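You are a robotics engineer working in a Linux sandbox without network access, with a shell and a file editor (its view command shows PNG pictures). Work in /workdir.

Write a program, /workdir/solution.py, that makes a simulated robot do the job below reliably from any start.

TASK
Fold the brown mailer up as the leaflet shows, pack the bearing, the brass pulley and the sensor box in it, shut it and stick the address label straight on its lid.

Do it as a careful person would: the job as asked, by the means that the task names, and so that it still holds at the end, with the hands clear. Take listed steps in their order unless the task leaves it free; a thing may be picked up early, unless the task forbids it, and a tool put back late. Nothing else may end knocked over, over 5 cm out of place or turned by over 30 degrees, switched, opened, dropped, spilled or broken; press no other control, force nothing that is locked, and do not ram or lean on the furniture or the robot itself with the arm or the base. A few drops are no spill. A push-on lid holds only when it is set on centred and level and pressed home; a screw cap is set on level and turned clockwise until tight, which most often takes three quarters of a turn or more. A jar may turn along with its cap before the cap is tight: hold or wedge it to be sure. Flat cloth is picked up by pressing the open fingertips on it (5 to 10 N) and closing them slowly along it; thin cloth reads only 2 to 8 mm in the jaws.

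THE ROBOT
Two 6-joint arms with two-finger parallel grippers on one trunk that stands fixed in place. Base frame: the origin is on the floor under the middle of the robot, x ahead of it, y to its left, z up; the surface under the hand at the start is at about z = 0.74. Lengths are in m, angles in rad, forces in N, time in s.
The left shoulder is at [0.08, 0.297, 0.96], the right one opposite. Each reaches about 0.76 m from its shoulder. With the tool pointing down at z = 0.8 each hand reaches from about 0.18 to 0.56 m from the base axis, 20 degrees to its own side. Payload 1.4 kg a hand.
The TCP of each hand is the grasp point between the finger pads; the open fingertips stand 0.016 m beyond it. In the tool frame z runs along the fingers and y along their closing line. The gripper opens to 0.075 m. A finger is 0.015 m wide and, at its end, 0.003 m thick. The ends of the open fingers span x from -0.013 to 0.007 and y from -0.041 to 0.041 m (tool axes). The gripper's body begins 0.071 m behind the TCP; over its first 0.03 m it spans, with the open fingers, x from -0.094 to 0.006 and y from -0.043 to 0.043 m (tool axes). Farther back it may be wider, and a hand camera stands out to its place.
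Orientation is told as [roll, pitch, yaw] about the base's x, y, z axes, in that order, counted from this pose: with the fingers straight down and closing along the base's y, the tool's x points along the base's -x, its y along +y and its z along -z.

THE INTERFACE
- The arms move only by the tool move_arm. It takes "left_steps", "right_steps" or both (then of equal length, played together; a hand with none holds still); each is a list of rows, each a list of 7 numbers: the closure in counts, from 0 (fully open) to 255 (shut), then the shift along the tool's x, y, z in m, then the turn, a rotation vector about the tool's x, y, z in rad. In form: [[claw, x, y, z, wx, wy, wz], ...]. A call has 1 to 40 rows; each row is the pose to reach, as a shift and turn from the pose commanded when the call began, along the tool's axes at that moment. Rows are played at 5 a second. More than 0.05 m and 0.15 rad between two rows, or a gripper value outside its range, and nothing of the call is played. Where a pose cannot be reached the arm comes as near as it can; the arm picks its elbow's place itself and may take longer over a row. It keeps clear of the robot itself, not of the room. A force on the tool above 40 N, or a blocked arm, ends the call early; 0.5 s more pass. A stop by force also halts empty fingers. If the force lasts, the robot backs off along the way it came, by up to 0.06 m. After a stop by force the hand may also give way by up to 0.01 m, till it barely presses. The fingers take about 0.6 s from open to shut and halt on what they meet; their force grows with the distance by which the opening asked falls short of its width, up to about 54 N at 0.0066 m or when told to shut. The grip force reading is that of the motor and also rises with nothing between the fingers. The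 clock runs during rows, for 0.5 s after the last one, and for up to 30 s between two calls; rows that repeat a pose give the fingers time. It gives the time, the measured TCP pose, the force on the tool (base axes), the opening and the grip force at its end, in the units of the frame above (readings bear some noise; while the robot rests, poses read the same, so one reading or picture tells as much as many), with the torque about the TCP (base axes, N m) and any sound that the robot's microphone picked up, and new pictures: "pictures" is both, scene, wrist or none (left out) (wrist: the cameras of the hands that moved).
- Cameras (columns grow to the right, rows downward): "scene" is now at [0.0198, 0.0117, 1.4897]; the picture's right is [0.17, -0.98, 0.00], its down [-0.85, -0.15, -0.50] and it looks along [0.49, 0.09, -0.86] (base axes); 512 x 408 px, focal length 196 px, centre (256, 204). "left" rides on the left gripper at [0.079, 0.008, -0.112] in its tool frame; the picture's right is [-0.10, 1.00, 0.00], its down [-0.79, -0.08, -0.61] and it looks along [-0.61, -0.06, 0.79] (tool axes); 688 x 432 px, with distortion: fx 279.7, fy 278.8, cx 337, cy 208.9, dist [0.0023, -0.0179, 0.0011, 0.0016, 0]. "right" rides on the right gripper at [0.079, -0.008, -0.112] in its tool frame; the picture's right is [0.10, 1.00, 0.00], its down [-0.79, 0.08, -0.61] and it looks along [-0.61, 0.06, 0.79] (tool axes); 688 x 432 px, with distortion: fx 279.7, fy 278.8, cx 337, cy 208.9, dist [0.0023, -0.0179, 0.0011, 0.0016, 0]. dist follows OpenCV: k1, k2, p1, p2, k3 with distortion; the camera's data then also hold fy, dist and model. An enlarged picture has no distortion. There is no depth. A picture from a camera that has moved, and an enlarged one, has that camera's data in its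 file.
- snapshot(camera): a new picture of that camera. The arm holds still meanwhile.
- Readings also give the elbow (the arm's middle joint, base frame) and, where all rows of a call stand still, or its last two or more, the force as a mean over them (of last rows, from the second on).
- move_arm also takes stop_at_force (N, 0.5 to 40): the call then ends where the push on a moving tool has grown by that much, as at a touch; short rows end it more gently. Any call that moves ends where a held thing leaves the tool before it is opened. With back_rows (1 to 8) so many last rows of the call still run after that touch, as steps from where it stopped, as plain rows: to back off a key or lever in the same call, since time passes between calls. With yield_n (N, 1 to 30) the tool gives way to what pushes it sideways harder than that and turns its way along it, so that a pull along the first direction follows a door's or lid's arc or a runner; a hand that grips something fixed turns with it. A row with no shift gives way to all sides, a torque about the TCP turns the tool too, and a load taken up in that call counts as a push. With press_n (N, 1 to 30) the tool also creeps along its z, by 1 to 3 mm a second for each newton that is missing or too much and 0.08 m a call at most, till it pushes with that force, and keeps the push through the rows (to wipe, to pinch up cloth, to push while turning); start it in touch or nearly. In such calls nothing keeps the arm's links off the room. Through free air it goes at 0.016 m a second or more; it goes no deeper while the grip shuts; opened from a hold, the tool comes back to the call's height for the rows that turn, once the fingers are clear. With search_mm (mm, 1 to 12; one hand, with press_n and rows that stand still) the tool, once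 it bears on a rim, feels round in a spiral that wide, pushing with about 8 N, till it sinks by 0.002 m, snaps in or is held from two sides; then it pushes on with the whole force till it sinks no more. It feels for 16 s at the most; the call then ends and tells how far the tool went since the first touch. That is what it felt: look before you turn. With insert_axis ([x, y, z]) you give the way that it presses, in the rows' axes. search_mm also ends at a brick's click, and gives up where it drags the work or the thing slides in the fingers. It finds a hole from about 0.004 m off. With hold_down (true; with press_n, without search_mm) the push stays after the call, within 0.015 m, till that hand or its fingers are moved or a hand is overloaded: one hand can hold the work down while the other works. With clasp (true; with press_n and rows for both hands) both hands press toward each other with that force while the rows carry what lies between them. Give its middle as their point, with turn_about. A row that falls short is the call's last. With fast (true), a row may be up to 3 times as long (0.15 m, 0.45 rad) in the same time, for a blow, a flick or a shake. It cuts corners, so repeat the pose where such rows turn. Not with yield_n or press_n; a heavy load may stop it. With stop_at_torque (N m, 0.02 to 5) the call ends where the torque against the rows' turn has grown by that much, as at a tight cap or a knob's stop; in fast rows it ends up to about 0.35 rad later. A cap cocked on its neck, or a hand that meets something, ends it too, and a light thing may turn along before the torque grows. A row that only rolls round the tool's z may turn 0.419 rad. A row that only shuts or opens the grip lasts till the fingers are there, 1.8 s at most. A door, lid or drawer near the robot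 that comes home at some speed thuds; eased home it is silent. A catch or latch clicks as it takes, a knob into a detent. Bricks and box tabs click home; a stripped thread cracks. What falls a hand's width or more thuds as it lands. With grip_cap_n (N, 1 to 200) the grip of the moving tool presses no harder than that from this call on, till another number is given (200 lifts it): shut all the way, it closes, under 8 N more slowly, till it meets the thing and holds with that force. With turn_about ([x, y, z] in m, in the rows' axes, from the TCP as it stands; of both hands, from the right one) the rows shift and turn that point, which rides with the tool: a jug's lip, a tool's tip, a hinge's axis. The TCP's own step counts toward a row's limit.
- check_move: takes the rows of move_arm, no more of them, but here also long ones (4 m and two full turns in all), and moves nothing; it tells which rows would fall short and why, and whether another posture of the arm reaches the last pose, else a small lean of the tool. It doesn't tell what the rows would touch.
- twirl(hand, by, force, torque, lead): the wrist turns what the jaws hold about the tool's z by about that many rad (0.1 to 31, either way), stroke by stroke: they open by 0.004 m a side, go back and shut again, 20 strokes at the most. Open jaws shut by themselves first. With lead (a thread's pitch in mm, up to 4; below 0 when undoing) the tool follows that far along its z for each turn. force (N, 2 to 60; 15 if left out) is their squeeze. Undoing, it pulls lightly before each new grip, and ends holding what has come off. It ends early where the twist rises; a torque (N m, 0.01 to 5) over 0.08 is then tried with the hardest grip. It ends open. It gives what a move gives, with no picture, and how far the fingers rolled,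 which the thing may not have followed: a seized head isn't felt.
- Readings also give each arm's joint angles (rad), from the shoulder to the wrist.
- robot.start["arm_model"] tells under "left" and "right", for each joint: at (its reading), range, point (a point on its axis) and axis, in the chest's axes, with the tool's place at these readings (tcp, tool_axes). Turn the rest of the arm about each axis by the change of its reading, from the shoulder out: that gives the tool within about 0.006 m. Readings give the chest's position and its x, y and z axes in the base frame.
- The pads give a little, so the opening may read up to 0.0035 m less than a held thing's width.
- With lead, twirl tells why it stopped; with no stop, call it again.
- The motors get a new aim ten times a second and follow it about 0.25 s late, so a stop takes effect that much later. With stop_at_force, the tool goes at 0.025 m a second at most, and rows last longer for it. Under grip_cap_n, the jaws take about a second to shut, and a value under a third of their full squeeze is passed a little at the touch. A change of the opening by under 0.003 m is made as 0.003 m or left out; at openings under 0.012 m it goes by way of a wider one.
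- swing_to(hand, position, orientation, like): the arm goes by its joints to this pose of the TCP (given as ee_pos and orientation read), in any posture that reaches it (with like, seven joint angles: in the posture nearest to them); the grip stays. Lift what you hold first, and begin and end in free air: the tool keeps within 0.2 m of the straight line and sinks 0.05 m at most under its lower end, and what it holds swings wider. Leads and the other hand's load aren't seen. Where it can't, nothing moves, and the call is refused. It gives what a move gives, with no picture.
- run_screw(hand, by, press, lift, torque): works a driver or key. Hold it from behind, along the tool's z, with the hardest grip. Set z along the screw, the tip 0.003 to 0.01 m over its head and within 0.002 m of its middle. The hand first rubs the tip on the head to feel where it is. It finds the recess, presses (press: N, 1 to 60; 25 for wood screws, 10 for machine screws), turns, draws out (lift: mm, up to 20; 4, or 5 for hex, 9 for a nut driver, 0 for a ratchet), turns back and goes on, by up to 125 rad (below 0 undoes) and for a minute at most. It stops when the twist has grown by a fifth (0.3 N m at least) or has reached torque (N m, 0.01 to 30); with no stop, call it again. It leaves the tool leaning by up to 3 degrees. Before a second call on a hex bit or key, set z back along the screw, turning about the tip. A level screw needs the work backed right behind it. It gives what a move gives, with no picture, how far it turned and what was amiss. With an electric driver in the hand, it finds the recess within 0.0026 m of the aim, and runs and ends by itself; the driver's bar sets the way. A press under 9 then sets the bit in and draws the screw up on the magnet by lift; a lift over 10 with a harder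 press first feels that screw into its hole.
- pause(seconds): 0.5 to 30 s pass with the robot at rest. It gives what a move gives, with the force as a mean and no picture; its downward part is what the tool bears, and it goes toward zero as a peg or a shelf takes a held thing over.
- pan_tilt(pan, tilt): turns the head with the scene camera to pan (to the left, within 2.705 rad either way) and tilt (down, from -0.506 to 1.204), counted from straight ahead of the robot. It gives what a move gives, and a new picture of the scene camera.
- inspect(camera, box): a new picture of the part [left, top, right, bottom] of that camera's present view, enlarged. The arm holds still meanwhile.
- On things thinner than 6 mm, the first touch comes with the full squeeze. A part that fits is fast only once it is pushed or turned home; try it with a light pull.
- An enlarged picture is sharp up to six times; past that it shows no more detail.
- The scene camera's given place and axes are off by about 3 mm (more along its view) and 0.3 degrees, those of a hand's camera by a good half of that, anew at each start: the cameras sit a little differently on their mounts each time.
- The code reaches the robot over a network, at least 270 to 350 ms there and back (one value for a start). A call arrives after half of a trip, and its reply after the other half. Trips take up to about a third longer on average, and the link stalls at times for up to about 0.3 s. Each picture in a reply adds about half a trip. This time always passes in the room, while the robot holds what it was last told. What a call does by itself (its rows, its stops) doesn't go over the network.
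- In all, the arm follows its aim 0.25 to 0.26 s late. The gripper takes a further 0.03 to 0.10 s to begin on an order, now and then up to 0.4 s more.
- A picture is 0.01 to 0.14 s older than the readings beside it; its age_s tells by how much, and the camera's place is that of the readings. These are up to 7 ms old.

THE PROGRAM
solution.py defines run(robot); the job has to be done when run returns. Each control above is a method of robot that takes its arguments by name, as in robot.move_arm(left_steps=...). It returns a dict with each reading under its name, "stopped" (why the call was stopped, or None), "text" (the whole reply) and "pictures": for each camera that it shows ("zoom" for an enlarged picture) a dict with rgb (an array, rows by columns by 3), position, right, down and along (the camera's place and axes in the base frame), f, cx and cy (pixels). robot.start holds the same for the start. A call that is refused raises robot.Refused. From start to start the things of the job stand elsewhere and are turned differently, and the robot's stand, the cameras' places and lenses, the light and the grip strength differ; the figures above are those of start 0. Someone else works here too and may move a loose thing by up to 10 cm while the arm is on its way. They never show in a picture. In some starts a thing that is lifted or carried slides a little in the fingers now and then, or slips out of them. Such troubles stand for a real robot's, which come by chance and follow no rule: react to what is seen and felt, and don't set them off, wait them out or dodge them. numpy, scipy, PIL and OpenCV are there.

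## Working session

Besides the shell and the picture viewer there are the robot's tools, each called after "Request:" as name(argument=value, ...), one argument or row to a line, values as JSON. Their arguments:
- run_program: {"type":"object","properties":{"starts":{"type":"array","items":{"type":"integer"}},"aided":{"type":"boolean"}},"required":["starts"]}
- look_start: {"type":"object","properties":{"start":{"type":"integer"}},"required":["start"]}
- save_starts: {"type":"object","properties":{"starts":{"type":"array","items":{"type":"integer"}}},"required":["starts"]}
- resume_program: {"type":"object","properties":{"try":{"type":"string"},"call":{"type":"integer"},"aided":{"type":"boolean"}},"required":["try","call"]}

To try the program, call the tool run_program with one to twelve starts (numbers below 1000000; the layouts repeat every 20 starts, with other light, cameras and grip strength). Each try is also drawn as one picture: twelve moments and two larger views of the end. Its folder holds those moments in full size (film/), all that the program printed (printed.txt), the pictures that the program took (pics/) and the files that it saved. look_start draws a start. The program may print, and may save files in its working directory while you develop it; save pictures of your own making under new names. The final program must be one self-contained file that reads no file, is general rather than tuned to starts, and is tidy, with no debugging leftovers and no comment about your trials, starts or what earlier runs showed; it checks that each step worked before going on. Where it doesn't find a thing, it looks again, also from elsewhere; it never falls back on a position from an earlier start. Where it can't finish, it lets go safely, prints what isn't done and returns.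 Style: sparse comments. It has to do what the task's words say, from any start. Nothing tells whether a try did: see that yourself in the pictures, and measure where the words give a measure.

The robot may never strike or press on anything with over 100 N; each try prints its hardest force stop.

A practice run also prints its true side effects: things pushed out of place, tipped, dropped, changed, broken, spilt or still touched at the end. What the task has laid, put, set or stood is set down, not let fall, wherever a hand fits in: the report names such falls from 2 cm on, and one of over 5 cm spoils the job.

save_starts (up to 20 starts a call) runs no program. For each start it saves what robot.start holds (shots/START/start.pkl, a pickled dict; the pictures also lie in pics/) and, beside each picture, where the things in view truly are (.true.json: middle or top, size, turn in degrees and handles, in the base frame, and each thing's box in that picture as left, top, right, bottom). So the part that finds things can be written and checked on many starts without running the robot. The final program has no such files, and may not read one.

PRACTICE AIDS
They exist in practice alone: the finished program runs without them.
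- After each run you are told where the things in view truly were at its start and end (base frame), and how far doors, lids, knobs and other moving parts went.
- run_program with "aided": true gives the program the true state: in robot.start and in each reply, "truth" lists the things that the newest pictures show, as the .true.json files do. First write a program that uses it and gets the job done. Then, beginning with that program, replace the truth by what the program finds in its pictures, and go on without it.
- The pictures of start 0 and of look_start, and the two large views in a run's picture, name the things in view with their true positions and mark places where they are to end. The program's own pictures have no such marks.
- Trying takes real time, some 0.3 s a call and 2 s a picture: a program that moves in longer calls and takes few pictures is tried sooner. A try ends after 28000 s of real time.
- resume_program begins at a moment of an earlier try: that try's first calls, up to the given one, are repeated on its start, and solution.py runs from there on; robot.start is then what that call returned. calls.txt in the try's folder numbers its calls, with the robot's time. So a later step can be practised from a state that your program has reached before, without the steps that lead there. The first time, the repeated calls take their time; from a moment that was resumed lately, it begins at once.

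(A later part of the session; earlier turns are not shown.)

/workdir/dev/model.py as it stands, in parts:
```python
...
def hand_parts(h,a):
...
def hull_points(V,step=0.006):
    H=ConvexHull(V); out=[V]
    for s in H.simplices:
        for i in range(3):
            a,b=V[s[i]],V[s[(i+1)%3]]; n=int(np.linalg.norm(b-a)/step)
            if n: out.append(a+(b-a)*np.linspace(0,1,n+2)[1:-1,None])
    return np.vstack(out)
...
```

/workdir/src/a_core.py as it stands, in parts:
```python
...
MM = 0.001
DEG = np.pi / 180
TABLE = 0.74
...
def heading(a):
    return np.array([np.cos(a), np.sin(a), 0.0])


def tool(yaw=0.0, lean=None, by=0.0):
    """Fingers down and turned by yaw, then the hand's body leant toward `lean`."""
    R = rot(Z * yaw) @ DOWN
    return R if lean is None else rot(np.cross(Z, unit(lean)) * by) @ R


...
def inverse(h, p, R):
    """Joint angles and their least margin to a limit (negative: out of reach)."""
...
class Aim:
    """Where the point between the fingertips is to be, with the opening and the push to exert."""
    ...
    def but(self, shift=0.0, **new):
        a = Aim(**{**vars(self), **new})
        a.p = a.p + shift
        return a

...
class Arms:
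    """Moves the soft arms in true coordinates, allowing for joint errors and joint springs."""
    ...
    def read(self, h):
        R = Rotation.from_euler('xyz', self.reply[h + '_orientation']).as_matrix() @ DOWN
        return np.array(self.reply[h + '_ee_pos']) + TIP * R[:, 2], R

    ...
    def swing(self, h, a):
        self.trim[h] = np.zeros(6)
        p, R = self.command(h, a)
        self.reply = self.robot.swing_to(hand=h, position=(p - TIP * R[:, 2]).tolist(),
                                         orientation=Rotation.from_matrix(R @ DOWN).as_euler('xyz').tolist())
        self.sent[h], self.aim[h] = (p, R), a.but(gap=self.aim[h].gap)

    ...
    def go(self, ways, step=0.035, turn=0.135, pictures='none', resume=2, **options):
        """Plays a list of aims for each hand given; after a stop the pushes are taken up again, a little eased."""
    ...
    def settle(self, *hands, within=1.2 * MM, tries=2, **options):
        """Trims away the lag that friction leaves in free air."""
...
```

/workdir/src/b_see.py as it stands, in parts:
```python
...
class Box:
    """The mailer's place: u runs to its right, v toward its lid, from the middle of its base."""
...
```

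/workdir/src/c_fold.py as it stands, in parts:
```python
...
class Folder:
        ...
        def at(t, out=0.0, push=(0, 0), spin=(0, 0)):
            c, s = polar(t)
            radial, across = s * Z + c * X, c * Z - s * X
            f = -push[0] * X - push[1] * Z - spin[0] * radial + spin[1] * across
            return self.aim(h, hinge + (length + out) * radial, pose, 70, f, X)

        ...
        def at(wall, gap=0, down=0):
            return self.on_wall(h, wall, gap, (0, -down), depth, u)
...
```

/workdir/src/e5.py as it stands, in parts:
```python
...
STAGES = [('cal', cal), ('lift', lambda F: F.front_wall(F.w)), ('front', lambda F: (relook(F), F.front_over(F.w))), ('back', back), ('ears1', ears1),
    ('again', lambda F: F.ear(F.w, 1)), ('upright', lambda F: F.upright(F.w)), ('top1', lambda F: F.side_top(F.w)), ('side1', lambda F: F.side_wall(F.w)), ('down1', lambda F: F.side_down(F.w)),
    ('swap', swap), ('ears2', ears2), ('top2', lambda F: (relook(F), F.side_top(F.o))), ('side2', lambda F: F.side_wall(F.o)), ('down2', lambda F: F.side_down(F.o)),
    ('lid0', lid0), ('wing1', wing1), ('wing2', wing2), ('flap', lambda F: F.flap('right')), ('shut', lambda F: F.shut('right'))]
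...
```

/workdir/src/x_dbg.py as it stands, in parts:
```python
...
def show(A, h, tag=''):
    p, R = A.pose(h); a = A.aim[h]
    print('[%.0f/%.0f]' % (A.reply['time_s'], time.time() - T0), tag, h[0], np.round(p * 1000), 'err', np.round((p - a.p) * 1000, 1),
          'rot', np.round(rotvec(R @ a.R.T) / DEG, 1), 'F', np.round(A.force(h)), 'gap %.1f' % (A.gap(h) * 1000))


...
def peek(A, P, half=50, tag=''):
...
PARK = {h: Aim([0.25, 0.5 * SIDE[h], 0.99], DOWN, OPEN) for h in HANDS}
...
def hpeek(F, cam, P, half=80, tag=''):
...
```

Request:
resume_program(
  try="069_start1",
  call=165,
  aided=true,
)

```text
start 1: the program ran to its end; ended at 423 s after 28 calls; force stops 0; side effects: none; picture: runs/070_start1/film.png
truly, at the start (base frame, m): brown mailer middle [0.371, -0.027, 0.741], turned -99.0 degrees; bearing middle [0.399, 0.262, 0.749], turned -117.0 degrees; brown mailer inside top [0.375, -0.028, 0.743], turned -99.0 degrees; brass pulley middle [0.486, 0.278, 0.753], turned -111.0 degrees; sensor box middle [0.547, 0.114, 0.753], turned 149.0 degrees; address label middle [0.46, -0.329, 0.815], turned -91.0 degrees; brown mailer right front ear middle [0.278, -0.121, 0.741], turned to -0.0 degrees (shut 90.0, open 0.0); brown mailer right outer wall middle [0.353, -0.141, 0.741], turned to -0.0 degrees (shut 90.0, open 0.0); brown mailer right wall top middle [0.348, -0.17, 0.741], turned to -0.0 degrees (shut 90.0, open 0.0); brown mailer front wall middle [0.294, -0.015, 0.741], turned to 0.0 degrees (shut 90.0, open 0.0); brown mailer right inner wall middle [0.343, -0.199, 0.741], turned to -0.0 degrees (shut 90.0, open 0.0); brown mailer right back ear middle [0.43, -0.145, 0.741], turned to 0.0 degrees (shut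 90.0, open 0.0); brown mailer left front ear middle [0.313, 0.091, 0.741], turned to -0.0 degrees (shut 90.0, open 0.0); brown mailer back wall middle [0.448, -0.04, 0.741], turned to -0.0 degrees (shut 90.0, open 0.0); brown mailer left inner wall middle [0.399, 0.144, 0.741], turned to -0.0 degrees (shut 90.0, open 0.0); brown mailer left wall top middle [0.394, 0.116, 0.741], turned to -0.0 degrees (shut 90.0, open 0.0)
truly, at the end (base frame, m): brown mailer middle [0.376, 0.019, 0.741], turned -89.0 degrees; bearing middle [0.399, 0.262, 0.749], turned -117.0 degrees; brown mailer inside top [0.38, 0.019, 0.743], turned -89.0 degrees; brass pulley middle [0.486, 0.278, 0.753], turned -111.0 degrees; sensor box middle [0.561, 0.112, 0.753], turned 155.0 degrees; address label middle [0.46, -0.329, 0.815], turned -91.0 degrees; brown mailer left wall top middle [0.374, 0.104, 0.795], turned to 84.6 degrees (shut 90.0, open 0.0); brown mailer left outer wall middle [0.374, 0.108, 0.768], turned to 89.5 degrees (shut 90.0, open 0.0); brown mailer left inner wall middle [0.374, 0.1, 0.769], turned to 94.6 degrees (shut 90.0, open 0.0); brown mailer left lid wing middle [0.375, 0.092, 0.774], turned to 103.3 degrees (shut 90.0, open 0.0); brown mailer right wall top middle [0.378, -0.066, 0.795], turned to 85.8 degrees (shut 90.0, open 0.0); brown mailer lid middle [0.377, 0.019, 0.793], turned to 91.0 degrees (shut 90.0, open 0.0); brown mailer right outer wall middle [0.378, -0.07, 0.768], turned to 89.5 degrees (shut 90.0, open 0.0); brown mailer right lid wing middle [0.379, -0.058, 0.773], turned to 88.8 degrees (shut 90.0, open 0.0); brown mailer right inner wall middle [0.378, -0.062, 0.769], turned to 93.4 degrees (shut 90.0, open 0.0); brown mailer back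 wall middle [0.427, 0.02, 0.768], turned to 91.2 degrees (shut 90.0, open 0.0)
truly, parts that move: brown mailer right front ear turns from 90 (shut) to 0 (open) degrees: -0 at the start, -0 to 89.4 on the way, 89.4 at the end; brown mailer right outer wall turns from 90 (shut) to 0 (open) degrees: -0 at the start, -0 to 89.5 on the way, 89.5 at the end; brown mailer right wall top turns from 90 (shut) to 0 (open) degrees: -0 at the start, -0 to 85.9 on the way, 85.8 at the end; brown mailer front wall turns from 90 (shut) to 0 (open) degrees: 0 at the start, 0 to 89.5 on the way, 89.4 at the end; brown mailer right inner wall turns from 90 (shut) to 0 (open) degrees: -0 at the start, -0 to 93.4 on the way, 93.4 at the end; brown mailer right back ear turns from 90 (shut) to 0 (open) degrees: 0 at the start, 0 to 89.4 on the way, 89.4 at the end; brown mailer left front ear turns from 90 (shut) to 0 (open) degrees: -0 at the start, -0 to -0 on the way, -0 at the end; brown mailer back wall turns from 90 (shut) to 0 (open) degrees: -0 at the start, -0 to 91.5 on the way, 91.2 at the end
```

```bash
cd /workdir; ./lg 070; ./wz 070 s 6 0.5 -11:
```

```text
## 070_start1
resumed wing2 mismatch 0.0003 377.2 377.2
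168 [382] flap 24 force 9.0: r [-11 65 179] err [-1 0 -1] gap 49 F [0 8 6] l [ 51 48 104] err [-1 -4 -4] gap 6 F [ 0 -6 6]
 bw=90.2 fw=90 liw=95 llw=172 low=90 lwt=84 lid=4.9 rlw=86 rwt=86 tf=18 | [0.405, 0.015, 0.744] yaw -90.0 tilt 3 (L 92.3)
171 [385] flap 28 force 9.0: r [-10 63 177] err [0 8 6] gap 49 F [0 6 9] l [ 51 46 104] err [-1 -6 -4] gap 6 F [ 0 -6 6]
 bw=90.2 fw=90 liw=95 llw=172 low=90 lwt=84 lid=4.7 rlw=86 rwt=86 tf=21 | [0.405, 0.016, 0.743] yaw -90.0 tilt 2 (L 92.9)
173 [388] flap 58 force 10.5: r [-10 53 166] err [ 0 -2 -3] gap 49 F [-2 5 6] l [ 51 47 105] err [-1 -5 -4] gap 6 F [ 1 -6 6]
 bw=90.2 fw=90 liw=95 llw=172 low=90 lwt=84 lid=5 rlw=86 rwt=86 tf=61 | [0.405, 0.015, 0.744] yaw -90.0 tilt 2 (L 92.9)
175 [390] flap 120 force 10.0: r [ 3 41 131] err [ 13 -11 -24] gap 50 F [ 0 -1 3] l [ 50 46 105] err [-2 -5 -4] gap 6 F [-1 1 6]
 bw=90.2 liw=95 llw=172 low=90 lwt=84 lid=4.6 riw=93 rlw=86 rwt=86 tf=125 | [0.405, 0.015, 0.744] yaw -90.0 tilt 2 (L 92.3)
177 [393] flap held: r [ 2 42 124] err [12 -2 -5] gap 18 F [2 0 0] l [ 50 45 105] err [-2 -7 -4] gap 5 F [ 0 -2 7]
 bw=90.3 liw=95 llw=172 low=90 lwt=84 rbe=89 rlw=86 rwt=86 tf=155 | [0.405, 0.015, 0.742] yaw -90.0 tilt 0 (L 91.7)
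== after flap call 179 real 108
180 [401] flap squeezed: r [ 1 41 124] err [11 -3 -5] gap 18 F [ 1 -2 0]
 bw=90.3 llw=172 low=90 lwt=85 lid=2.1 rbe=89 riw=93 rlw=86 rwt=86 tf=155 | [0.405, 0.015, 0.742] yaw -89.0 tilt 0 (L 92.9)
182 [405] lowered: r [ -4 -16 89] err [ 6 -2 -4] gap 17 F [0 3 2]
 bw=91.5 fw=90 llw=172 lid=53 rfe=89 riw=93 rlw=88 row=90 rwt=86 tf=155 | [0.401, 0.016, 0.741] yaw -88.0 tilt 0 (L 144.7)
184 [408] entered: r [ -7 -33 69] err [ 3 -2 3] gap 23 F [1 0 5]
 bw=91.5 fw=90 llw=163 lid=73 rfe=89 riw=93 rlw=88 row=90 rwt=86 tf=143 | [0.397, 0.018, 0.741] yaw -87.0 tilt 0 (L 164.3)
186 [411] unrolled: r [ -7 -53 67] err [ 3 -2 2] gap 56 F [ 0 -1 2]
 bw=91.4 fw=89 llw=103 lid=78 rfe=89 riw=93 rlw=88 row=90 rwt=86 tf=99 | [0.376, 0.02, 0.741] yaw -89.0 tilt 0 (L 169.0)
188 [413] home: r [ -3 -60 53] err [ 7 -6 5] gap 55 F [ 4 -4 19]
 bw=91.3 fw=89 llw=103 lid=92 rfe=89 riw=93 rlw=89 row=90 rwt=86 tf=94 | [0.372, 0.016, 0.741] yaw -89.0 tilt 0
190 [418] off: r [165 -19 190] err [0 1 1] gap 0 F [ 1 -3 -1]
 bw=91.2 liw=95 llw=103 low=90 lwt=85 lid=91 riw=93 rlw=89 row=90 rwt=86 | [0.376, 0.019, 0.741] yaw -89.0 tilt 0
== after shut call 192 real 173
```

View /tmp/m.png

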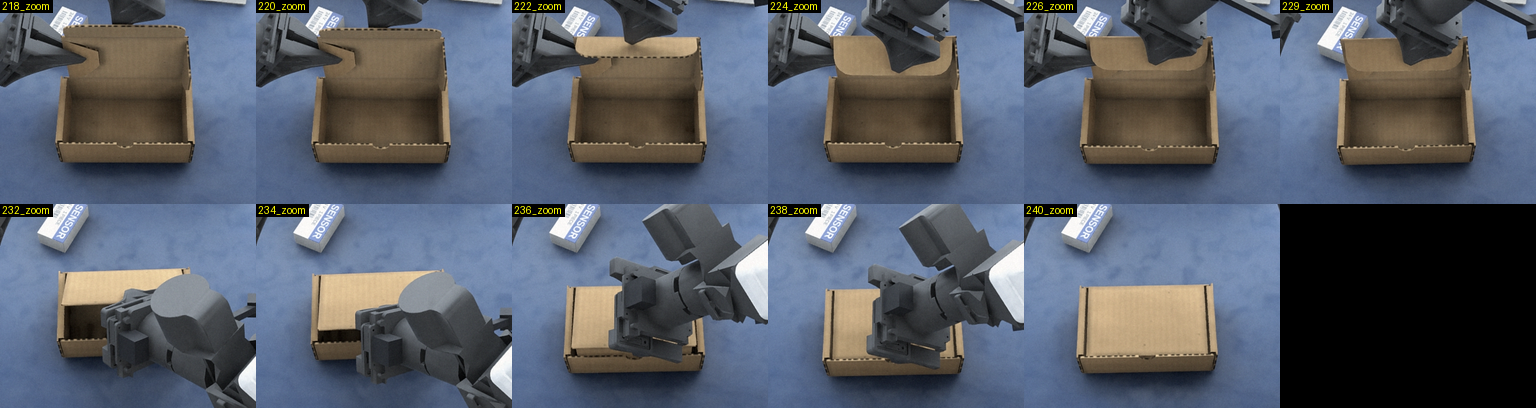

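```bash
cd /workdir; cat > src/e9.py <<'E'


def run(robot):
    A = Arms(robot)
    robot.pan_tilt(pan=0, tilt=1.1)
    L = [t for t in robot.start['truth'] if t['name'] == 'address label'][0]
    print(L)
    c = np.array(L['centre']); d = heading(L['yaw'] * DEG)
    A.go({'right': [Aim([0.25, -0.25, 0.95], tool(0), 0.075)], 'left': [PARK['left']]})
    A.go({'right': [Aim([c[0] - 0.075, c[1], 0.835], tool(0, -X, 0.9), 0.075)]}, pictures='wrist')
    class F: arms = A
    hpeek(F, 'right', c, 130)
    A.go({'right': [Aim([c[0] - 0.02, c[1] + 0.12, 0.86], tool(-1.2, Y, 0.5), 0.075)]}, pictures='wrist')
    hpeek(F, 'right', c, 130)
    A.go({'right': [PARK['right']]})
    peek(A, c, 42)
    peek(A, np.array([0.69, 0.0, 0.74]), 60)
E
cat src/a_core.py src/b_see.py src/c_fold.py src/x_dbg.py src/e9.py > solution.py; grep -h -A12 '"address label"' shots/1/pics/*scene*.true.json | head -40; ls shots/1/pics
```

```text
{"time_s": 0.0, "things": [{"name": "brown mailer", "centre": [0.371, -0.027, 0.741], "size": [0.176, 0.103, 0.003], "yaw": -99.0, "tilt": 0, "foot_top_z": [0.74, 0.743], "box": [213, 207, 257, 234]}, {"name": "bearing", "centre": [0.399, 0.262, 0.749], "size": [0.047, 0.047, 0.018], "yaw": -117.0, "tilt": 0, "foot_top_z": [0.74, 0.758], "box": [156, 224, 169, 236]}, {"name": "brown mailer inside", "top": [0.375, -0.028, 0.743], "size": [0.132, 0.076], "yaw": -99.0}, {"name": "brass pulley", "centre": [0.486, 0.278, 0.753], "size": [0.042, 0.042, 0.026], "yaw": -111.0, "tilt": 0, "foot_top_z": [0.74, 0.766]}, {"name": "sensor box", "centre": [0.547, 0.114, 0.753], "size": [0.078, 0.044, 0.026], "yaw": 149.0, "tilt": 0, "foot_top_z": [0.74, 0.766], "box": [186, 182, 203, 201]}, {"name": "address label", "centre": [0.46, -0.329, 0.815], "size": [0.052, 0.078, 0.0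], "yaw": -91.0, "tilt": 0, "foot_top_z": [0.815, 0.816], "box": [288, 169, 306, 186]}, {"name": "brown mailer right front ear", "centre": [0.278, -0.121, 0.741], "handles": [[0.279, -0.139, 0.741]], "moves": "turns", "axis": [-0.99, 0.16, 0.0], "pivot": [0.28, -0.099, 0.741], "now": -0.0, "shut_open": [90.0, 0.0], "box": [256, 228, 269, 241]}, {"name": "brown mailer right outer wall", "centre": [0.353, -0.141, 0.741], "moves": "turns", "axis": [-0.99, 0.16, 0.0], "pivot": [0.357, -0.115, 0.741], "now": -0.0, "shut_open": [90.0, 0.0], "box": [254, 206, 270, 229]}, {"name": "brown mailer right wall top", "centre": [0.348, -0.17, 0.741], "moves": "turns", "axis": [-0.99, 0.16, 0.0], "pivot": [0.349, -0.167, 0.741], "now": -0.0, "shut_open": [90.0, 0.0], "box": [266, 206, 271, 227]}, {"name": "brown mailer front wall", "centre": [0.294, -0.015, 0.741], "moves": "turns", "axis": [0.16, 0.99, 0.0], "pivot": [0.32, -0.019, 0.741], "now": 0.0, "shut_open": [90.0, 0.0], "box": [214, 229, 257, 246]}, {"name": "brown mailer right inner wall", "centre": [0.343, -0.199, 0.741], "handles": [[0.34, -0.217, 0.741]], "moves": "turns", "axis": [-0.99, 0.16, 0.0], "pivot": [0.347, -0.174, 0.741], "now": -0.0, "shut_open": [90.0, 0.0], "box": [268, 205, 283, 227]}, {"name": "brown mailer right back ear", "centre": [0.43, -0.145, 0.741], "handles": [[0.423, -0.162, 0.741]], "moves": "turns", "axis": [-0.99, 0.16, 0.0], "pivot": [0.435, -0.124, 0.741], "now": 0.0, "shut_open": [90.0, 0.0], "box": [252, 197, 259, 206]}, {"name": "brown mailer left front ear", "centre": [0.313, 0.091, 0.741], "handles": [[0.319, 0.107, 0.741]], "moves": "turns", "axis": [0.99, -0.16, 0.0], "pivot": [0.307, 0.069, 0.741], "now": -0.0, "shut_open": [90.0, 0.0], "box": [202, 234, 214, 246]}, {"name": "brown mailer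 back wall", "centre": [0.448, -0.04, 0.741], "moves": "turns", "axis": [-0.16, -0.99, 0.0], "pivot": [0.422, -0.036, 0.741], "now": -0.0, "shut_open": [90.0, 0.0], "box": [214, 196, 253, 211]}, {"name": "brown mailer left inner wall", "centre": [0.399, 0.144, 0.741], "handles": [[0.402, 0.162, 0.741]], "moves": "turns", "axis": [0.99, -0.16, 0.0], "pivot": [0.395, 0.119, 0.741], "now": -0.0, "shut_open": [90.0, 0.0], "box": [185, 213, 199, 235]}, {"name": "brown mailer left wall top", "centre": [0.394, 0.116, 0.741], "moves": "turns", "axis": [0.99, -0.16, 0.0], "pivot": [0.394, 0.112, 0.741], "now": -0.0, "shut_open": [90.0, 0.0], "box": [198, 213, 201, 234]}]}
000_left.json
000_left.png
000_left.true.json
000_right.json
000_right.png
000_right.true.json
000_scene.json
000_scene.png
000_scene.true.json
```

Request:
run_program(
  starts=[1],
  aided=true,
)

```text
start 1: the program ran to its end; ended at 16 s after 10 calls; force stops 0; side effects: none; picture: runs/071_start1/film.png
truly, at the start (base frame, m): brown mailer middle [0.371, -0.027, 0.741], turned -99.0 degrees; bearing middle [0.399, 0.262, 0.749], turned -117.0 degrees; brown mailer inside top [0.375, -0.028, 0.743], turned -99.0 degrees; brass pulley middle [0.486, 0.278, 0.753], turned -111.0 degrees; sensor box middle [0.547, 0.114, 0.753], turned 149.0 degrees; address label middle [0.46, -0.329, 0.815], turned -91.0 degrees; brown mailer right front ear middle [0.278, -0.121, 0.741], turned to -0.0 degrees (shut 90.0, open 0.0); brown mailer right outer wall middle [0.353, -0.141, 0.741], turned to -0.0 degrees (shut 90.0, open 0.0); brown mailer right wall top middle [0.348, -0.17, 0.741], turned to -0.0 degrees (shut 90.0, open 0.0); brown mailer front wall middle [0.294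, -0.015, 0.741], turned to 0.0 degrees (shut 90.0, open 0.0); brown mailer right inner wall middle [0.343, -0.199, 0.741], turned to -0.0 degrees (shut 90.0, open 0.0); brown mailer right back ear middle [0.43, -0.145, 0.741], turned to 0.0 degrees (shut 90.0, open 0.0); brown mailer left front ear middle [0.313, 0.091, 0.741], turned to -0.0 degrees (shut 90.0, open 0.0); brown mailer back wall middle [0.448, -0.04, 0.741], turned to -0.0 degrees (shut 90.0, open 0.0); brown mailer left inner wall middle [0.399, 0.144, 0.741], turned to -0.0 degrees (shut 90.0, open 0.0); brown mailer left wall top middle [0.394, 0.116, 0.741], turned to -0.0 degrees (shut 90.0, open 0.0)
truly, at the end (base frame, m): brown mailer middle [0.371, -0.027, 0.741], turned -99.0 degrees; bearing middle [0.399, 0.262, 0.749], turned -117.0 degrees; brown mailer inside top [0.375, -0.028, 0.743], turned -99.0 degrees; brass pulley middle [0.486, 0.278, 0.753], turned -111.0 degrees; sensor box middle [0.547, 0.114, 0.753], turned 149.0 degrees; address label middle [0.46, -0.329, 0.815], turned -91.0 degrees; label feeder middle [0.504, -0.33, 0.777], turned -91.0 degrees; brown mailer right inner wall middle [0.343, -0.199, 0.741], turned to -0.0 degrees (shut 90.0, open 0.0); brown mailer right wall top middle [0.348, -0.17, 0.741], turned to -0.0 degrees (shut 90.0, open 0.0)
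truly, parts that move: brown mailer right front ear turns from 90 (shut) to 0 (open) degrees: -0 at the start, -0 to -0 on the way, -0 at the end; brown mailer right outer wall turns from 90 (shut) to 0 (open) degrees: -0 at the start, -0 to -0 on the way, -0 at the end; brown mailer right wall top turns from 90 (shut) to 0 (open) degrees: -0 at the start, -0 to -0 on the way, -0 at the end; brown mailer front wall turns from 90 (shut) to 0 (open) degrees: 0 at the start, 0 to 0 on the way, 0 at the end; brown mailer right inner wall turns from 90 (shut) to 0 (open) degrees: -0 at the start, -0 to -0 on the way, -0 at the end; brown mailer right back ear turns from 90 (shut) to 0 (open) degrees: 0 at the start, 0 to 0 on the way, 0 at the end; brown mailer left front ear turns from 90 (shut) to 0 (open) degrees: -0 at the start, -0 to -0 on the way, -0 at the end; brown mailer back wall turns from 90 (shut) to 0 (open) degrees: -0 at the start, -0 to -0 on the way, -0 at the end
```

```bash
cd /workdir; ./lg 071; ./wz 071 a 2 1
```

```text
## 071_start1
{'name': 'address label', 'centre': [0.46, -0.329, 0.815], 'size': [0.052, 0.078, 0.0], 'yaw': -91.0, 'tilt': 0, 'foot_top_z': [0.815, 0.816]}
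 | [0.371, -0.027, 0.741] yaw -99.0 tilt 0
 | [0.371, -0.027, 0.741] yaw -99.0 tilt 0
 | [0.371, -0.027, 0.741] yaw -99.0 tilt 0
 | [0.371, -0.027, 0.741] yaw -99.0 tilt 0
```

View /tmp/m.png

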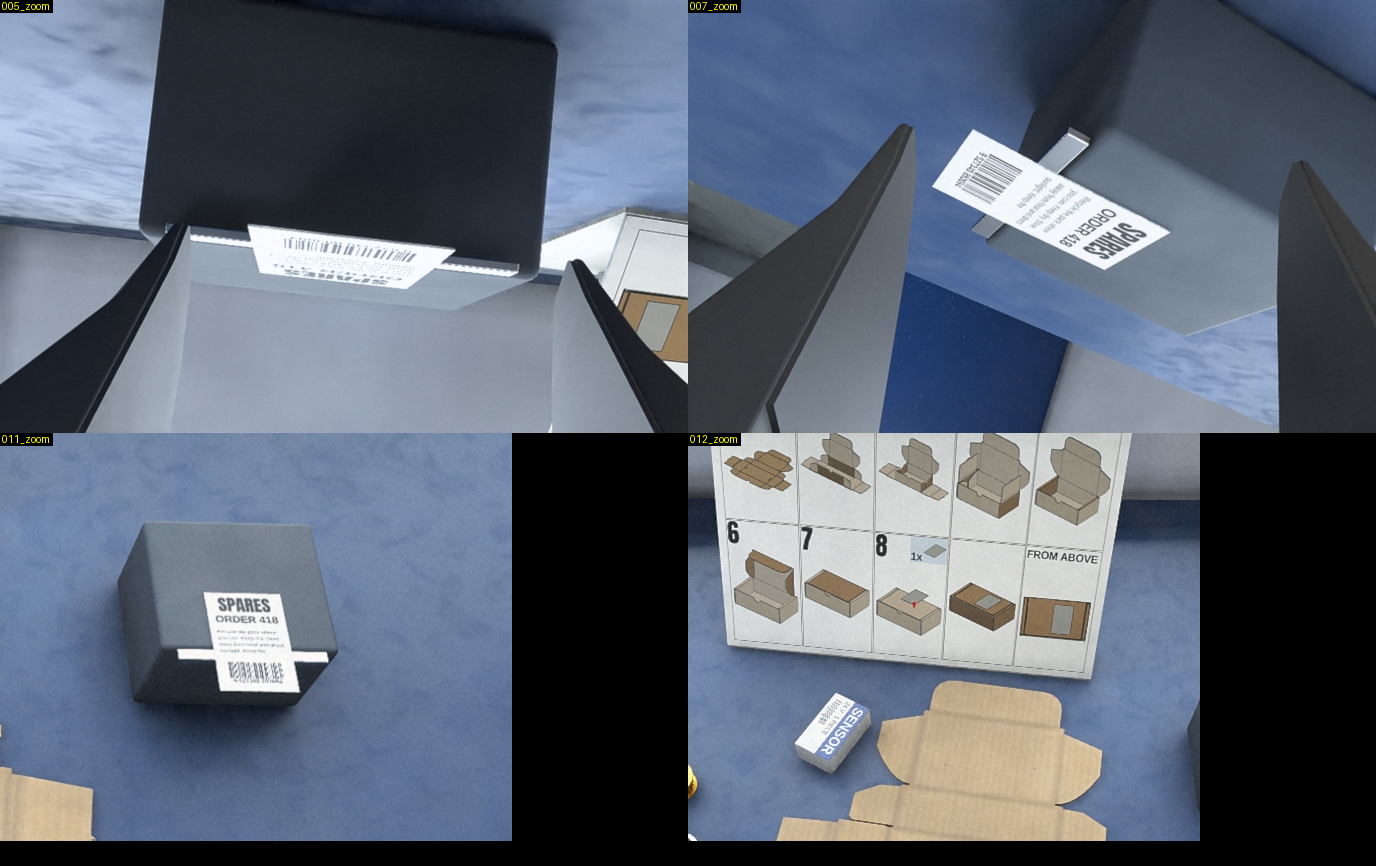

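```bash
cd /workdir; cat > dev/lab.py <<'E'
import sys
for f in ('src/a_core.py','src/b_see.py','src/c_fold.py','dev/model.py'): exec(open('/workdir/'+f).read())
LAB=[(.51,-.26,-101),(.46,-.329,-91),(.565,-.356,-106),(.527,-.271,-124),(.395,-.251,-87),(.599,-.495,-60),(.289,-.435,-121),(.501,-.348,-125),(.571,-.355,-59),(.443,-.44,-113),(.566,-.249,-115),(.537,-.418,-69),(.369,-.385,-101),(.375,-.265,-124),(.631,-.308,-91),(.444,-.347,-67),(.407,-.206,-123),(.421,-.449,-119),(.414,-.437,-114),(.53,-.34,-106)]
def grip(c,d,al,psi,cam,gap=0.02,inn=-28):
    s=np.cross(Z,d); m=np.cos(al*DEG)*d-np.sin(al*DEG)*Z; n=np.cross(m,s)
    z=np.cos(psi*DEG)*m+np.sin(psi*DEG)*s; y=n*cam
    return Aim(c+d*inn*MM,np.column_stack([np.cross(y,z),y,z]),gap)
def clear(h,a,c,d):
    s=np.cross(Z,d); P=np.vstack([hull_points(V,0.012) for k,V in hand_parts(h,a).items()])
    q=np.c_[(P-c)@d-0.044,(P-c)@s,P[:,2]-TABLE-0.0375]
    dist=(abs(q)-[0.059,0.06,0.0375]).max(1)
    return dist.min()*1000,(P[:,2].min()-TABLE)*1000
if __name__=='__main__':
  for i,(x,y,yaw) in enumerate(LAB):
    c=np.array([x,y,0.815]); d=heading((yaw+90)*DEG); o='%2d (%.2f %.2f %3d) '%(i,x,y,yaw+90)
    for cam in (1,-1):
        o+=' |'
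        for psi in (-60,-45,-30,0,30,45,60):
            best='  -'
            for al in range(0,75,5):
                a=grip(c,d,al,psi,cam)
                if inverse('right',a.p,a.R)[1]>0.08:
                    cl=clear('right',a,c,d)
                    if min(cl)>2: best='%3d'%al; break
            o+=best
    print(o)
E
python3 dev/lab.py
```

```text
 0 (0.51 -0.26 -11)  |  -  - 10 25 25 20 25 |  - 10  5 20 25 25 20
 1 (0.46 -0.33  -1)  |  - 20 25 25 15  5 25 | 25 10 20 30 25 15  -
 2 (0.56 -0.36 -16)  |  -  5 15 20 15 10 25 |  -  0  5 15 20 15 10
 3 (0.53 -0.27 -34)  |  -  -  - 15 25 30  - |  -  - 10  5 20 30 35
 4 (0.40 -0.25   3)  |  -  - 65 45 25 15 25 | 25 10 15 40 45 25  -
 5 (0.60 -0.49  30)  | 15 10  5  0  -  -  - | 25 15 10  5  -  -  -
 6 (0.29 -0.43 -31)  | 10  - 60 60 15 10 25 | 25 10 10 60 55  - 10
 7 (0.50 -0.35 -35)  |  -  -  - 20 30 30 25 |  - 30 10 15 25 30 35
 8 (0.57 -0.35  31)  | 25 25 15  5 10  -  - | 25 25 20 10  -  -  -
 9 (0.44 -0.44 -23)  |  - 15 25 30 20 10 25 | 25 10 15 25 25 20  -
10 (0.57 -0.25 -25)  |  -  -  - 15 20 20 25 |  -  -  5  5 20 25 25
11 (0.54 -0.42  21)  | 30 25 20  5 10  -  - | 25 25 25 15  -  -  -
12 (0.37 -0.39 -11)  |  -  - 45 45 15 10 25 | 25 10 25 50 65  -  -
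13 (0.38 -0.27 -34)  |  -  -  -  -  - 65  - |  - 40 15  5 50  -  -
14 (0.63 -0.31  -1)  |  0  5 10 10  5  0 25 | 25  0  5 10 10  5  0
15 (0.44 -0.35  23)  | 40 35 30 15 10 25  - |  - 35 35  -  -  -  -
16 (0.41 -0.21 -33)  |  -  -  -  -  -  -  - |  -  - 25  5 25 40  -
17 (0.42 -0.45 -29)  |  -  - 20 30 20 15 25 | 25  5 15 25 30 25 10
18 (0.41 -0.44 -24)  |  -  - 25 30 20 10 25 | 25 10 15 30 30 20  -
19 (0.53 -0.34 -16)  |  -  5 15 20 20 15 25 | 25  5  5 20 25 20 15
```

```bash
cd /workdir; cat > /tmp/l2.py <<'E'
exec(open('/workdir/dev/lab.py').read().split("if __name__")[0])
for (x,y,yaw) in ((0.376,0.019,0),(0.42,0.0,0),(0.46,-0.03,0),(0.42,0.02,20),(0.46,0.05,0),(0.42,0.08,0)):
    c=np.array([x,y,0.805]); d=heading(yaw*DEG); o='(%.2f %.2f %3d) '%(x,y,yaw)
    for cam in (1,-1):
        o+=' |'
        for psi in (-60,-45,-30,-15,0,15,30,45,60):
            ok=[al for al in range(0,55,5) if inverse('right',*(lambda a:(a.p,a.R))(grip(c,d,al,psi,cam)))[1]>0.08]
            o+=' %2d-%2d'%(ok[0],ok[-1]) if ok else '   -  '
    print(o)
E
python3 /tmp/l2.py
```

```text
(0.38 0.02   0)  |   -     -     -     -     -   20-20 30-30 35-40   -   |   -     -   30-50 10-50  5-50 10-50 20-50 30-50 40-50
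(0.42 0.00   0)  |   -     -     -    5- 5 15-15 20-25 30-40 30-50 35-50 |   -     -   15-50  5-50  5-50 15-50 20-50 30-50 35-50
(0.46 -0.03   0)  |   -     -     -   10-10 15-20 20-40 25-50 25-50 25-50 |   -     -   10-50  5-50 10-50 15-50 20-50 30-50 30-50
(0.42 0.02  20)  |   -     -   10-10 15-25 20-50 25-50 25-50 20-50 15-50 |   -   10-50  5-50 10-50 15-50 20-50 25-50 25-50 25-50
(0.46 0.05   0)  |   -     -     -    5- 5 10-15 15-25 20-35 20-40 20-40 |   -     -     -    0-50  0-50  5-50 15-50 20-50 25-50
(0.42 0.08   0)  |   -     -     -     -    5-10 15-20 20-30 25-35 30-35 |   -     -     -    5-50  0-50  5-50 10-50 20-50 30-50
```

```bash
cd /workdir; cat >> src/e5.py <<'E'


def lgrip(c, d, al, psi, gap=0.02, inn=-28):
    s = np.cross(Z, d); m = np.cos(al * DEG) * d - np.sin(al * DEG) * Z; y = -np.cross(m, s)
    z = np.cos(psi * DEG) * m + np.sin(psi * DEG) * s
    return Aim(c + d * inn * MM, np.column_stack([np.cross(y, z), y, z]), gap)


def lab(A, P, half=42):
    r = peek(A, P, half)
    print([(t['centre'], t['yaw'], t['tilt'], t['size'], t['foot_top_z']) for t in r['truth'] if 'label' in t['name'] and 'feeder' not in t['name']])


def label1(F):
    A = F.arms
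    c, d = np.array([0.46, -0.329, 0.8155]), heading(-1 * DEG)
    g = lgrip(c, d, 20, -30, 0.024, -25)
    pre = g.but(-g.R[:, 2] * 0.04)
    A.go({'left': [PARK['left']], 'right': [Aim([0.33, -0.25, 0.92], tool(0.8), 0.024)]})
    A.swing('right', pre.but(Z * 0.05)); A.go({'right': [pre]}); A.settle('right'); show(A, 'right', 'pre'); lab(A, c)
    A.go({'right': [g]}, step=0.012); A.settle('right'); show(A, 'right', 'in'); lab(A, c); hpeek(F, 'right', g.p, 110)
    A.go({'right': [g.but(gap=0)] * 6}, grip_cap_n=20); show(A, 'right', 'shut'); lab(A, c); hpeek(F, 'right', g.p, 110)
    A.go({'right': [g.but(Z * 0.015, gap=0)]}, step=0.005); show(A, 'right', 'up'); lab(A, c); hpeek(F, 'right', g.p, 110)
    A.go({'right': [g.but(Z * 0.06 - d * 0.02, gap=0)]}, step=0.01); show(A, 'right', 'up'); lab(A, c); hpeek(F, 'right', g.p + d * 0.02, 110)


STAGES += [('label1', label1)]
E
./mk e5
```

```text
smoke ok: == after label1 call 216 real 11
```

Request:
resume_program(
  try="070_start1",
  call=192,
  aided=true,
)

```text
start 1: the program ran to its end; ended at 450 s after 23 calls; force stops 0; side effects: spares label is still touched; picture: runs/072_start1/film.png
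truly, at the start (base frame, m): brown mailer middle [0.371, -0.027, 0.741], turned -99.0 degrees; bearing middle [0.399, 0.262, 0.749], turned -117.0 degrees; brown mailer inside top [0.375, -0.028, 0.743], turned -99.0 degrees; brass pulley middle [0.486, 0.278, 0.753], turned -111.0 degrees; sensor box middle [0.547, 0.114, 0.753], turned 149.0 degrees; address label middle [0.46, -0.329, 0.815], turned -91.0 degrees; brown mailer right front ear middle [0.278, -0.121, 0.741], turned to -0.0 degrees (shut 90.0, open 0.0); brown mailer right outer wall middle [0.353, -0.141, 0.741], turned to -0.0 degrees (shut 90.0, open 0.0); brown mailer right wall top middle [0.348, -0.17, 0.741], turned to -0.0 degrees (shut 90.0, open 0.0); brown mailer front wall middle [0.294, -0.015, 0.741], turned to 0.0 degrees (shut 90.0, open 0.0); brown mailer right inner wall middle [0.343, -0.199, 0.741], turned to -0.0 degrees (shut 90.0, open 0.0); brown mailer right back ear middle [0.43, -0.145, 0.741], turned to 0.0 degrees (shut 90.0, open 0.0); brown mailer left front ear middle [0.313, 0.091, 0.741], turned to -0.0 degrees (shut 90.0, open 0.0); brown mailer back wall middle [0.448, -0.04, 0.741], turned to -0.0 degrees (shut 90.0, open 0.0); brown mailer left inner wall middle [0.399, 0.144, 0.741], turned to -0.0 degrees (shut 90.0, open 0.0); brown mailer left wall top middle [0.394, 0.116, 0.741], turned to -0.0 degrees (shut 90.0, open 0.0)
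truly, at the end (base frame, m): brown mailer middle [0.376, 0.019, 0.741], turned -89.0 degrees; bearing middle [0.399, 0.262, 0.749], turned -117.0 degrees; brown mailer inside top [0.38, 0.019, 0.743], turned -89.0 degrees; sensor box middle [0.561, 0.112, 0.753], turned 155.0 degrees; address label middle [0.438, -0.332, 0.863], turned -92.0 degrees; label feeder middle [0.504, -0.33, 0.777], turned -91.0 degrees; brown mailer right wall top middle [0.378, -0.066, 0.795], turned to 85.8 degrees (shut 90.0, open 0.0); brown mailer right outer wall middle [0.378, -0.07, 0.768], turned to 89.5 degrees (shut 90.0, open 0.0); brown mailer right back ear middle [0.407, -0.065, 0.766], turned to 89.4 degrees (shut 90.0, open 0.0); brown mailer right inner wall middle [0.378, -0.062, 0.769], turned to 93.4 degrees (shut 90.0, open 0.0); brown mailer right front ear middle [0.349, -0.067, 0.767], turned to 89.4 degrees (shut 90.0, open 0.0); brown mailer right lid wing middle [0.379, -0.058, 0.773], turned to 88.8 degrees (shut 90.0, open 0.0); brown mailer lid middle [0.377, 0.019, 0.793], turned to 91.0 degrees (shut 90.0, open 0.0); brown mailer back wall middle [0.427, 0.02, 0.768], turned to 91.2 degrees (shut 90.0, open 0.0); brown mailer tuck flap middle [0.33, 0.018, 0.768], turned to 94.2 degrees (shut 90.0, open 0.0); brown mailer front wall middle [0.324, 0.018, 0.768], turned to 89.4 degrees (shut 90.0, open 0.0)
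truly, parts that move: brown mailer right front ear turns from 90 (shut) to 0 (open) degrees: -0 at the start, -0 to 89.4 on the way, 89.4 at the end; brown mailer right outer wall turns from 90 (shut) to 0 (open) degrees: -0 at the start, -0 to 89.5 on the way, 89.5 at the end; brown mailer right wall top turns from 90 (shut) to 0 (open) degrees: -0 at the start, -0 to 85.9 on the way, 85.8 at the end; brown mailer front wall turns from 90 (shut) to 0 (open) degrees: 0 at the start, 0 to 89.5 on the way, 89.4 at the end; brown mailer right inner wall turns from 90 (shut) to 0 (open) degrees: -0 at the start, -0 to 93.4 on the way, 93.4 at the end; brown mailer right back ear turns from 90 (shut) to 0 (open) degrees: 0 at the start, 0 to 89.4 on the way, 89.4 at the end; brown mailer left front ear turns from 90 (shut) to 0 (open) degrees: -0 at the start, -0 to 89.4 on the way, 89.4 at the end; brown mailer back wall turns from 90 (shut) to 0 (open) degrees: -0 at the start, -0 to 91.5 on the way, 91.2 at the end
```

```bash
cd /workdir; ./lg 072; ./wz 072 a 3 0.7 -9:
```

```text
## 072_start1
resumed shut mismatch 0.0003 419.9 419.9
[428/121] pre r [ 403. -307. 826.] err [-0. 0.5 -1. ] rot [-0.2 0.2 0. ] F [ 2. 1. -2.] gap 24.0
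 bw=91.2 fw=89 lid=91 rbe=89 rfe=89 riw=93 rlw=89 row=90 rwt=86 tf=94 | [0.376, 0.019, 0.741] yaw -89.0 tilt 0
[]
[434/130] in r [ 436. -330. 815.] err [ 1.1 -1.1 -0.6] rot [ 0.2 -0.2 0.3] F [-0. 2. 2.] gap 24.0
 bw=91.2 fw=89 lid=91 rbe=89 rfe=89 riw=93 rlw=89 row=90 rwt=86 tf=94 | [0.376, 0.019, 0.741] yaw -89.0 tilt 0
[]
 bw=91.2 lid=91 rbe=89 rfe=89 riw=93 rlw=89 row=90 rwt=86 tf=94 | [0.376, 0.019, 0.741] yaw -89.0 tilt 0 (fw 89.4)
[438/140] shut r [ 436. -329. 814.] err [ 0.6 -0.5 -1.8] rot [0.2 0.1 0.3] F [-0. -1. -0.] gap 0.5
 bw=91.2 fw=89 lid=91 rbe=89 rfe=89 riw=93 rlw=89 row=90 rwt=86 tf=94 | [0.376, 0.019, 0.741] yaw -89.0 tilt 0
[]
 bw=91.2 lid=91 rbe=89 rfe=89 riw=93 rlw=89 row=90 rwt=86 tf=94 | [0.376, 0.019, 0.741] yaw -89.0 tilt 0 (fw 89.4)
[441/149] up r [ 437. -328. 827.] err [ 1.6 0.2 -3.2] rot [ 0.2 -0. 0.3] F [ 3. -1. -3.] gap 0.5
 bw=91.2 fw=89 lid=91 rbe=89 rfe=89 riw=93 rlw=89 row=90 rwt=86 tf=94 | [0.376, 0.019, 0.741] yaw -89.0 tilt 0
[]
 bw=91.2 lid=91 rbe=89 rfe=89 riw=93 rlw=89 row=90 rwt=86 tf=94 | [0.376, 0.019, 0.741] yaw -89.0 tilt 0 (fw 89.4)
[444/159] up r [ 417. -329. 873.] err [ 2.3 -1.1 -2.6] rot [0.1 0. 0.1] F [ 2. -2. -4.] gap 0.5
 bw=91.2 lid=91 rbe=89 rfe=89 riw=93 rlw=89 row=90 rwt=86 tf=94 | [0.376, 0.019, 0.741] yaw -89.0 tilt 0 (fw 89.4)
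[([0.438, -0.332, 0.863], -92.0, 25, [0.052, 0.078, 0.0], [0.847, 0.879])]
 bw=91.2 lid=91 rbe=89 rfe=89 riw=93 rlw=89 row=90 rwt=86 tf=94 | [0.376, 0.019, 0.741] yaw -89.0 tilt 0 (fw 89.4)
== after label1 call 214 real 166
```

View /tmp/m.png

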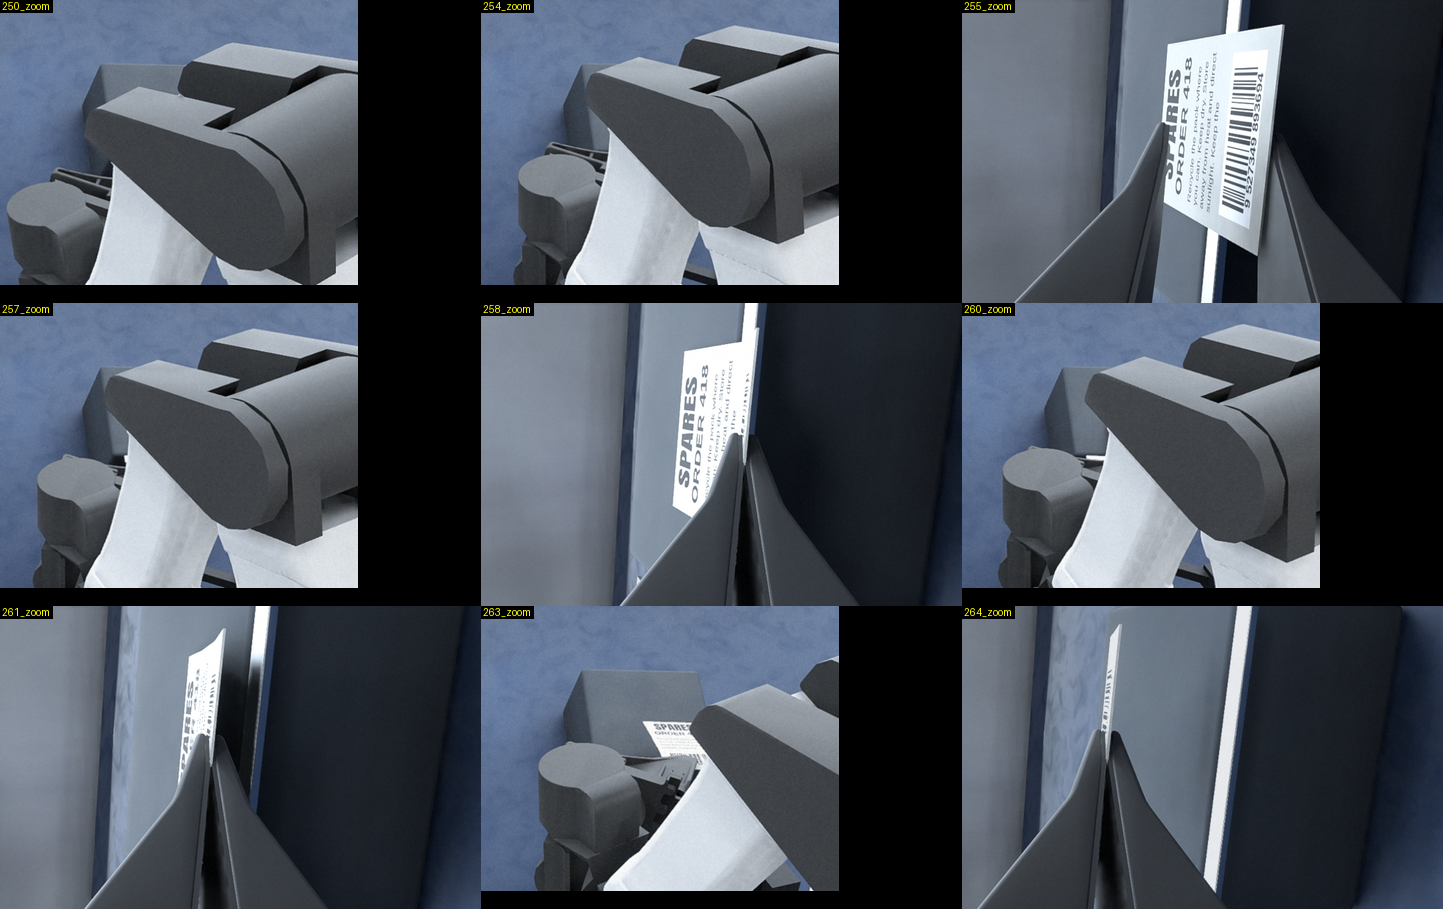

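```bash
cd /workdir; cat >> src/e5.py <<'E'


def label2(F):
    A = F.arms
    F.box = Box((0.376, 0.019), -89 * DEG); c, d = F.box.at(18, 2, 54), F.box.v
    g = lgrip(c, d, 14, -30, 0, -25)
    A.go({'right': [g.but(Z * 0.08), g.but(Z * 0.035)]}); A.settle('right'); show(A, 'right', 'over'); lab(A, c)
    A.go({'right': [g.but(Z * 0.018)]}, step=0.005); show(A, 'right', 'touch'); lab(A, c); hpeek(F, 'right', g.p + d * 0.02, 110)
    A.go({'right': [g.but(Z * 0.006)]}, step=0.005); show(A, 'right', 'down'); lab(A, c); hpeek(F, 'right', g.p + d * 0.02, 110)
    o = g.but(Z * 0.012, gap=0.012)
    A.go({'right': [o] * 4}); show(A, 'right', 'open'); lab(A, c); hpeek(F, 'right', g.p + d * 0.02, 110)
    A.go({'right': [o.but(-d * 0.025 + Z * 0.003)]}, step=0.005); show(A, 'right', 'back'); lab(A, c); hpeek(F, 'right', g.p + d * 0.02, 110)
    A.go({'right': [o.but(-d * 0.04 + Z * 0.02), o.but(-d * 0.04 + Z * 0.08), Aim([0.33, -0.25, 0.92], tool(0.8), 0.024)]}); lab(A, c)


STAGES += [('label2', label2)]
E
./mk e5
```

```text
smoke ok: == after label2 call 233 real 12
```

Request:
resume_program(
  try="072_start1",
  call=214,
  aided=true,
)

```text
start 1: the program ran to its end; ended at 471 s after 21 calls; force stops 0; side effects: spares label is still touched; spares box lid is still touched; spares box left roll is still touched; picture: runs/073_start1/film.png
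truly, at the start (base frame, m): brown mailer middle [0.371, -0.027, 0.741], turned -99.0 degrees; bearing middle [0.399, 0.262, 0.749], turned -117.0 degrees; brown mailer inside top [0.375, -0.028, 0.743], turned -99.0 degrees; brass pulley middle [0.486, 0.278, 0.753], turned -111.0 degrees; sensor box middle [0.547, 0.114, 0.753], turned 149.0 degrees; address label middle [0.46, -0.329, 0.815], turned -91.0 degrees; brown mailer right front ear middle [0.278, -0.121, 0.741], turned to -0.0 degrees (shut 90.0, open 0.0); brown mailer right outer wall middle [0.353, -0.141, 0.741], turned to -0.0 degrees (shut 90.0, open 0.0); brown mailer right wall top middle [0.348, -0.17, 0.741], turned to -0.0 degrees (shut 90.0, open 0.0); brown mailer front wall middle [0.294, -0.015, 0.741], turned to 0.0 degrees (shut 90.0, open 0.0); brown mailer right inner wall middle [0.343, -0.199, 0.741], turned to -0.0 degrees (shut 90.0, open 0.0); brown mailer right back ear middle [0.43, -0.145, 0.741], turned to 0.0 degrees (shut 90.0, open 0.0); brown mailer left front ear middle [0.313, 0.091, 0.741], turned to -0.0 degrees (shut 90.0, open 0.0); brown mailer back wall middle [0.448, -0.04, 0.741], turned to -0.0 degrees (shut 90.0, open 0.0); brown mailer left inner wall middle [0.399, 0.144, 0.741], turned to -0.0 degrees (shut 90.0, open 0.0); brown mailer left wall top middle [0.394, 0.116, 0.741], turned to -0.0 degrees (shut 90.0, open 0.0)
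truly, at the end (base frame, m): brown mailer middle [0.376, 0.021, 0.748], turned -89.0 degrees; bearing middle [0.399, 0.262, 0.749], turned -117.0 degrees; brass pulley middle [0.486, 0.278, 0.753], turned -111.0 degrees; sensor box middle [0.561, 0.112, 0.753], turned 155.0 degrees; address label middle [0.378, 0.004, 0.813], turned -90.0 degrees; brown mailer lid middle [0.369, 0.021, 0.802], turned to 87.8 degrees (shut 90.0, open 0.0); brown mailer tuck flap middle [0.323, 0.021, 0.773], turned to 92.9 degrees (shut 90.0, open 0.0); brown mailer front wall middle [0.321, 0.02, 0.767], turned to 89.4 degrees (shut 90.0, open 0.0); brown mailer right wall top middle [0.37, -0.064, 0.801], turned to 85.8 degrees (shut 90.0, open 0.0); brown mailer right lid wing middle [0.372, -0.056, 0.783], turned to 88.7 degrees (shut 90.0, open 0.0); brown mailer back wall middle [0.423, 0.022, 0.782], turned to 91.2 degrees (shut 90.0, open 0.0); brown mailer right inner wall middle [0.373, -0.06, 0.776], turned to 93.4 degrees (shut 90.0, open 0.0); brown mailer right front ear middle [0.344, -0.064, 0.77], turned to 89.4 degrees (shut 90.0, open 0.0); brown mailer left lid wing middle [0.369, 0.094, 0.783], turned to 103.3 degrees (shut 90.0, open 0.0); brown mailer right outer wall middle [0.374, -0.067, 0.775], turned to 89.5 degrees (shut 90.0, open 0.0); brown mailer left wall top middle [0.367, 0.106, 0.801], turned to 85.2 degrees (shut 90.0, open 0.0)
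truly, parts that move: brown mailer right front ear turns from 90 (shut) to 0 (open) degrees: -0 at the start, -0 to 89.4 on the way, 89.4 at the end; brown mailer right outer wall turns from 90 (shut) to 0 (open) degrees: -0 at the start, -0 to 89.5 on the way, 89.5 at the end; brown mailer right wall top turns from 90 (shut) to 0 (open) degrees: -0 at the start, -0 to 85.8 on the way, 85.8 at the end; brown mailer front wall turns from 90 (shut) to 0 (open) degrees: 0 at the start, 0 to 89.4 on the way, 89.4 at the end; brown mailer right inner wall turns from 90 (shut) to 0 (open) degrees: -0 at the start, -0 to 93.4 on the way, 93.4 at the end; brown mailer right back ear turns from 90 (shut) to 0 (open) degrees: 0 at the start, 0 to 0 on the way, 0 at the end; brown mailer left front ear turns from 90 (shut) to 0 (open) degrees: -0 at the start, -0 to -0 on the way, -0 at the end; brown mailer back wall turns from 90 (shut) to 0 (open) degrees: -0 at the start, -0 to 91.2 on the way, 91.2 at the end
```

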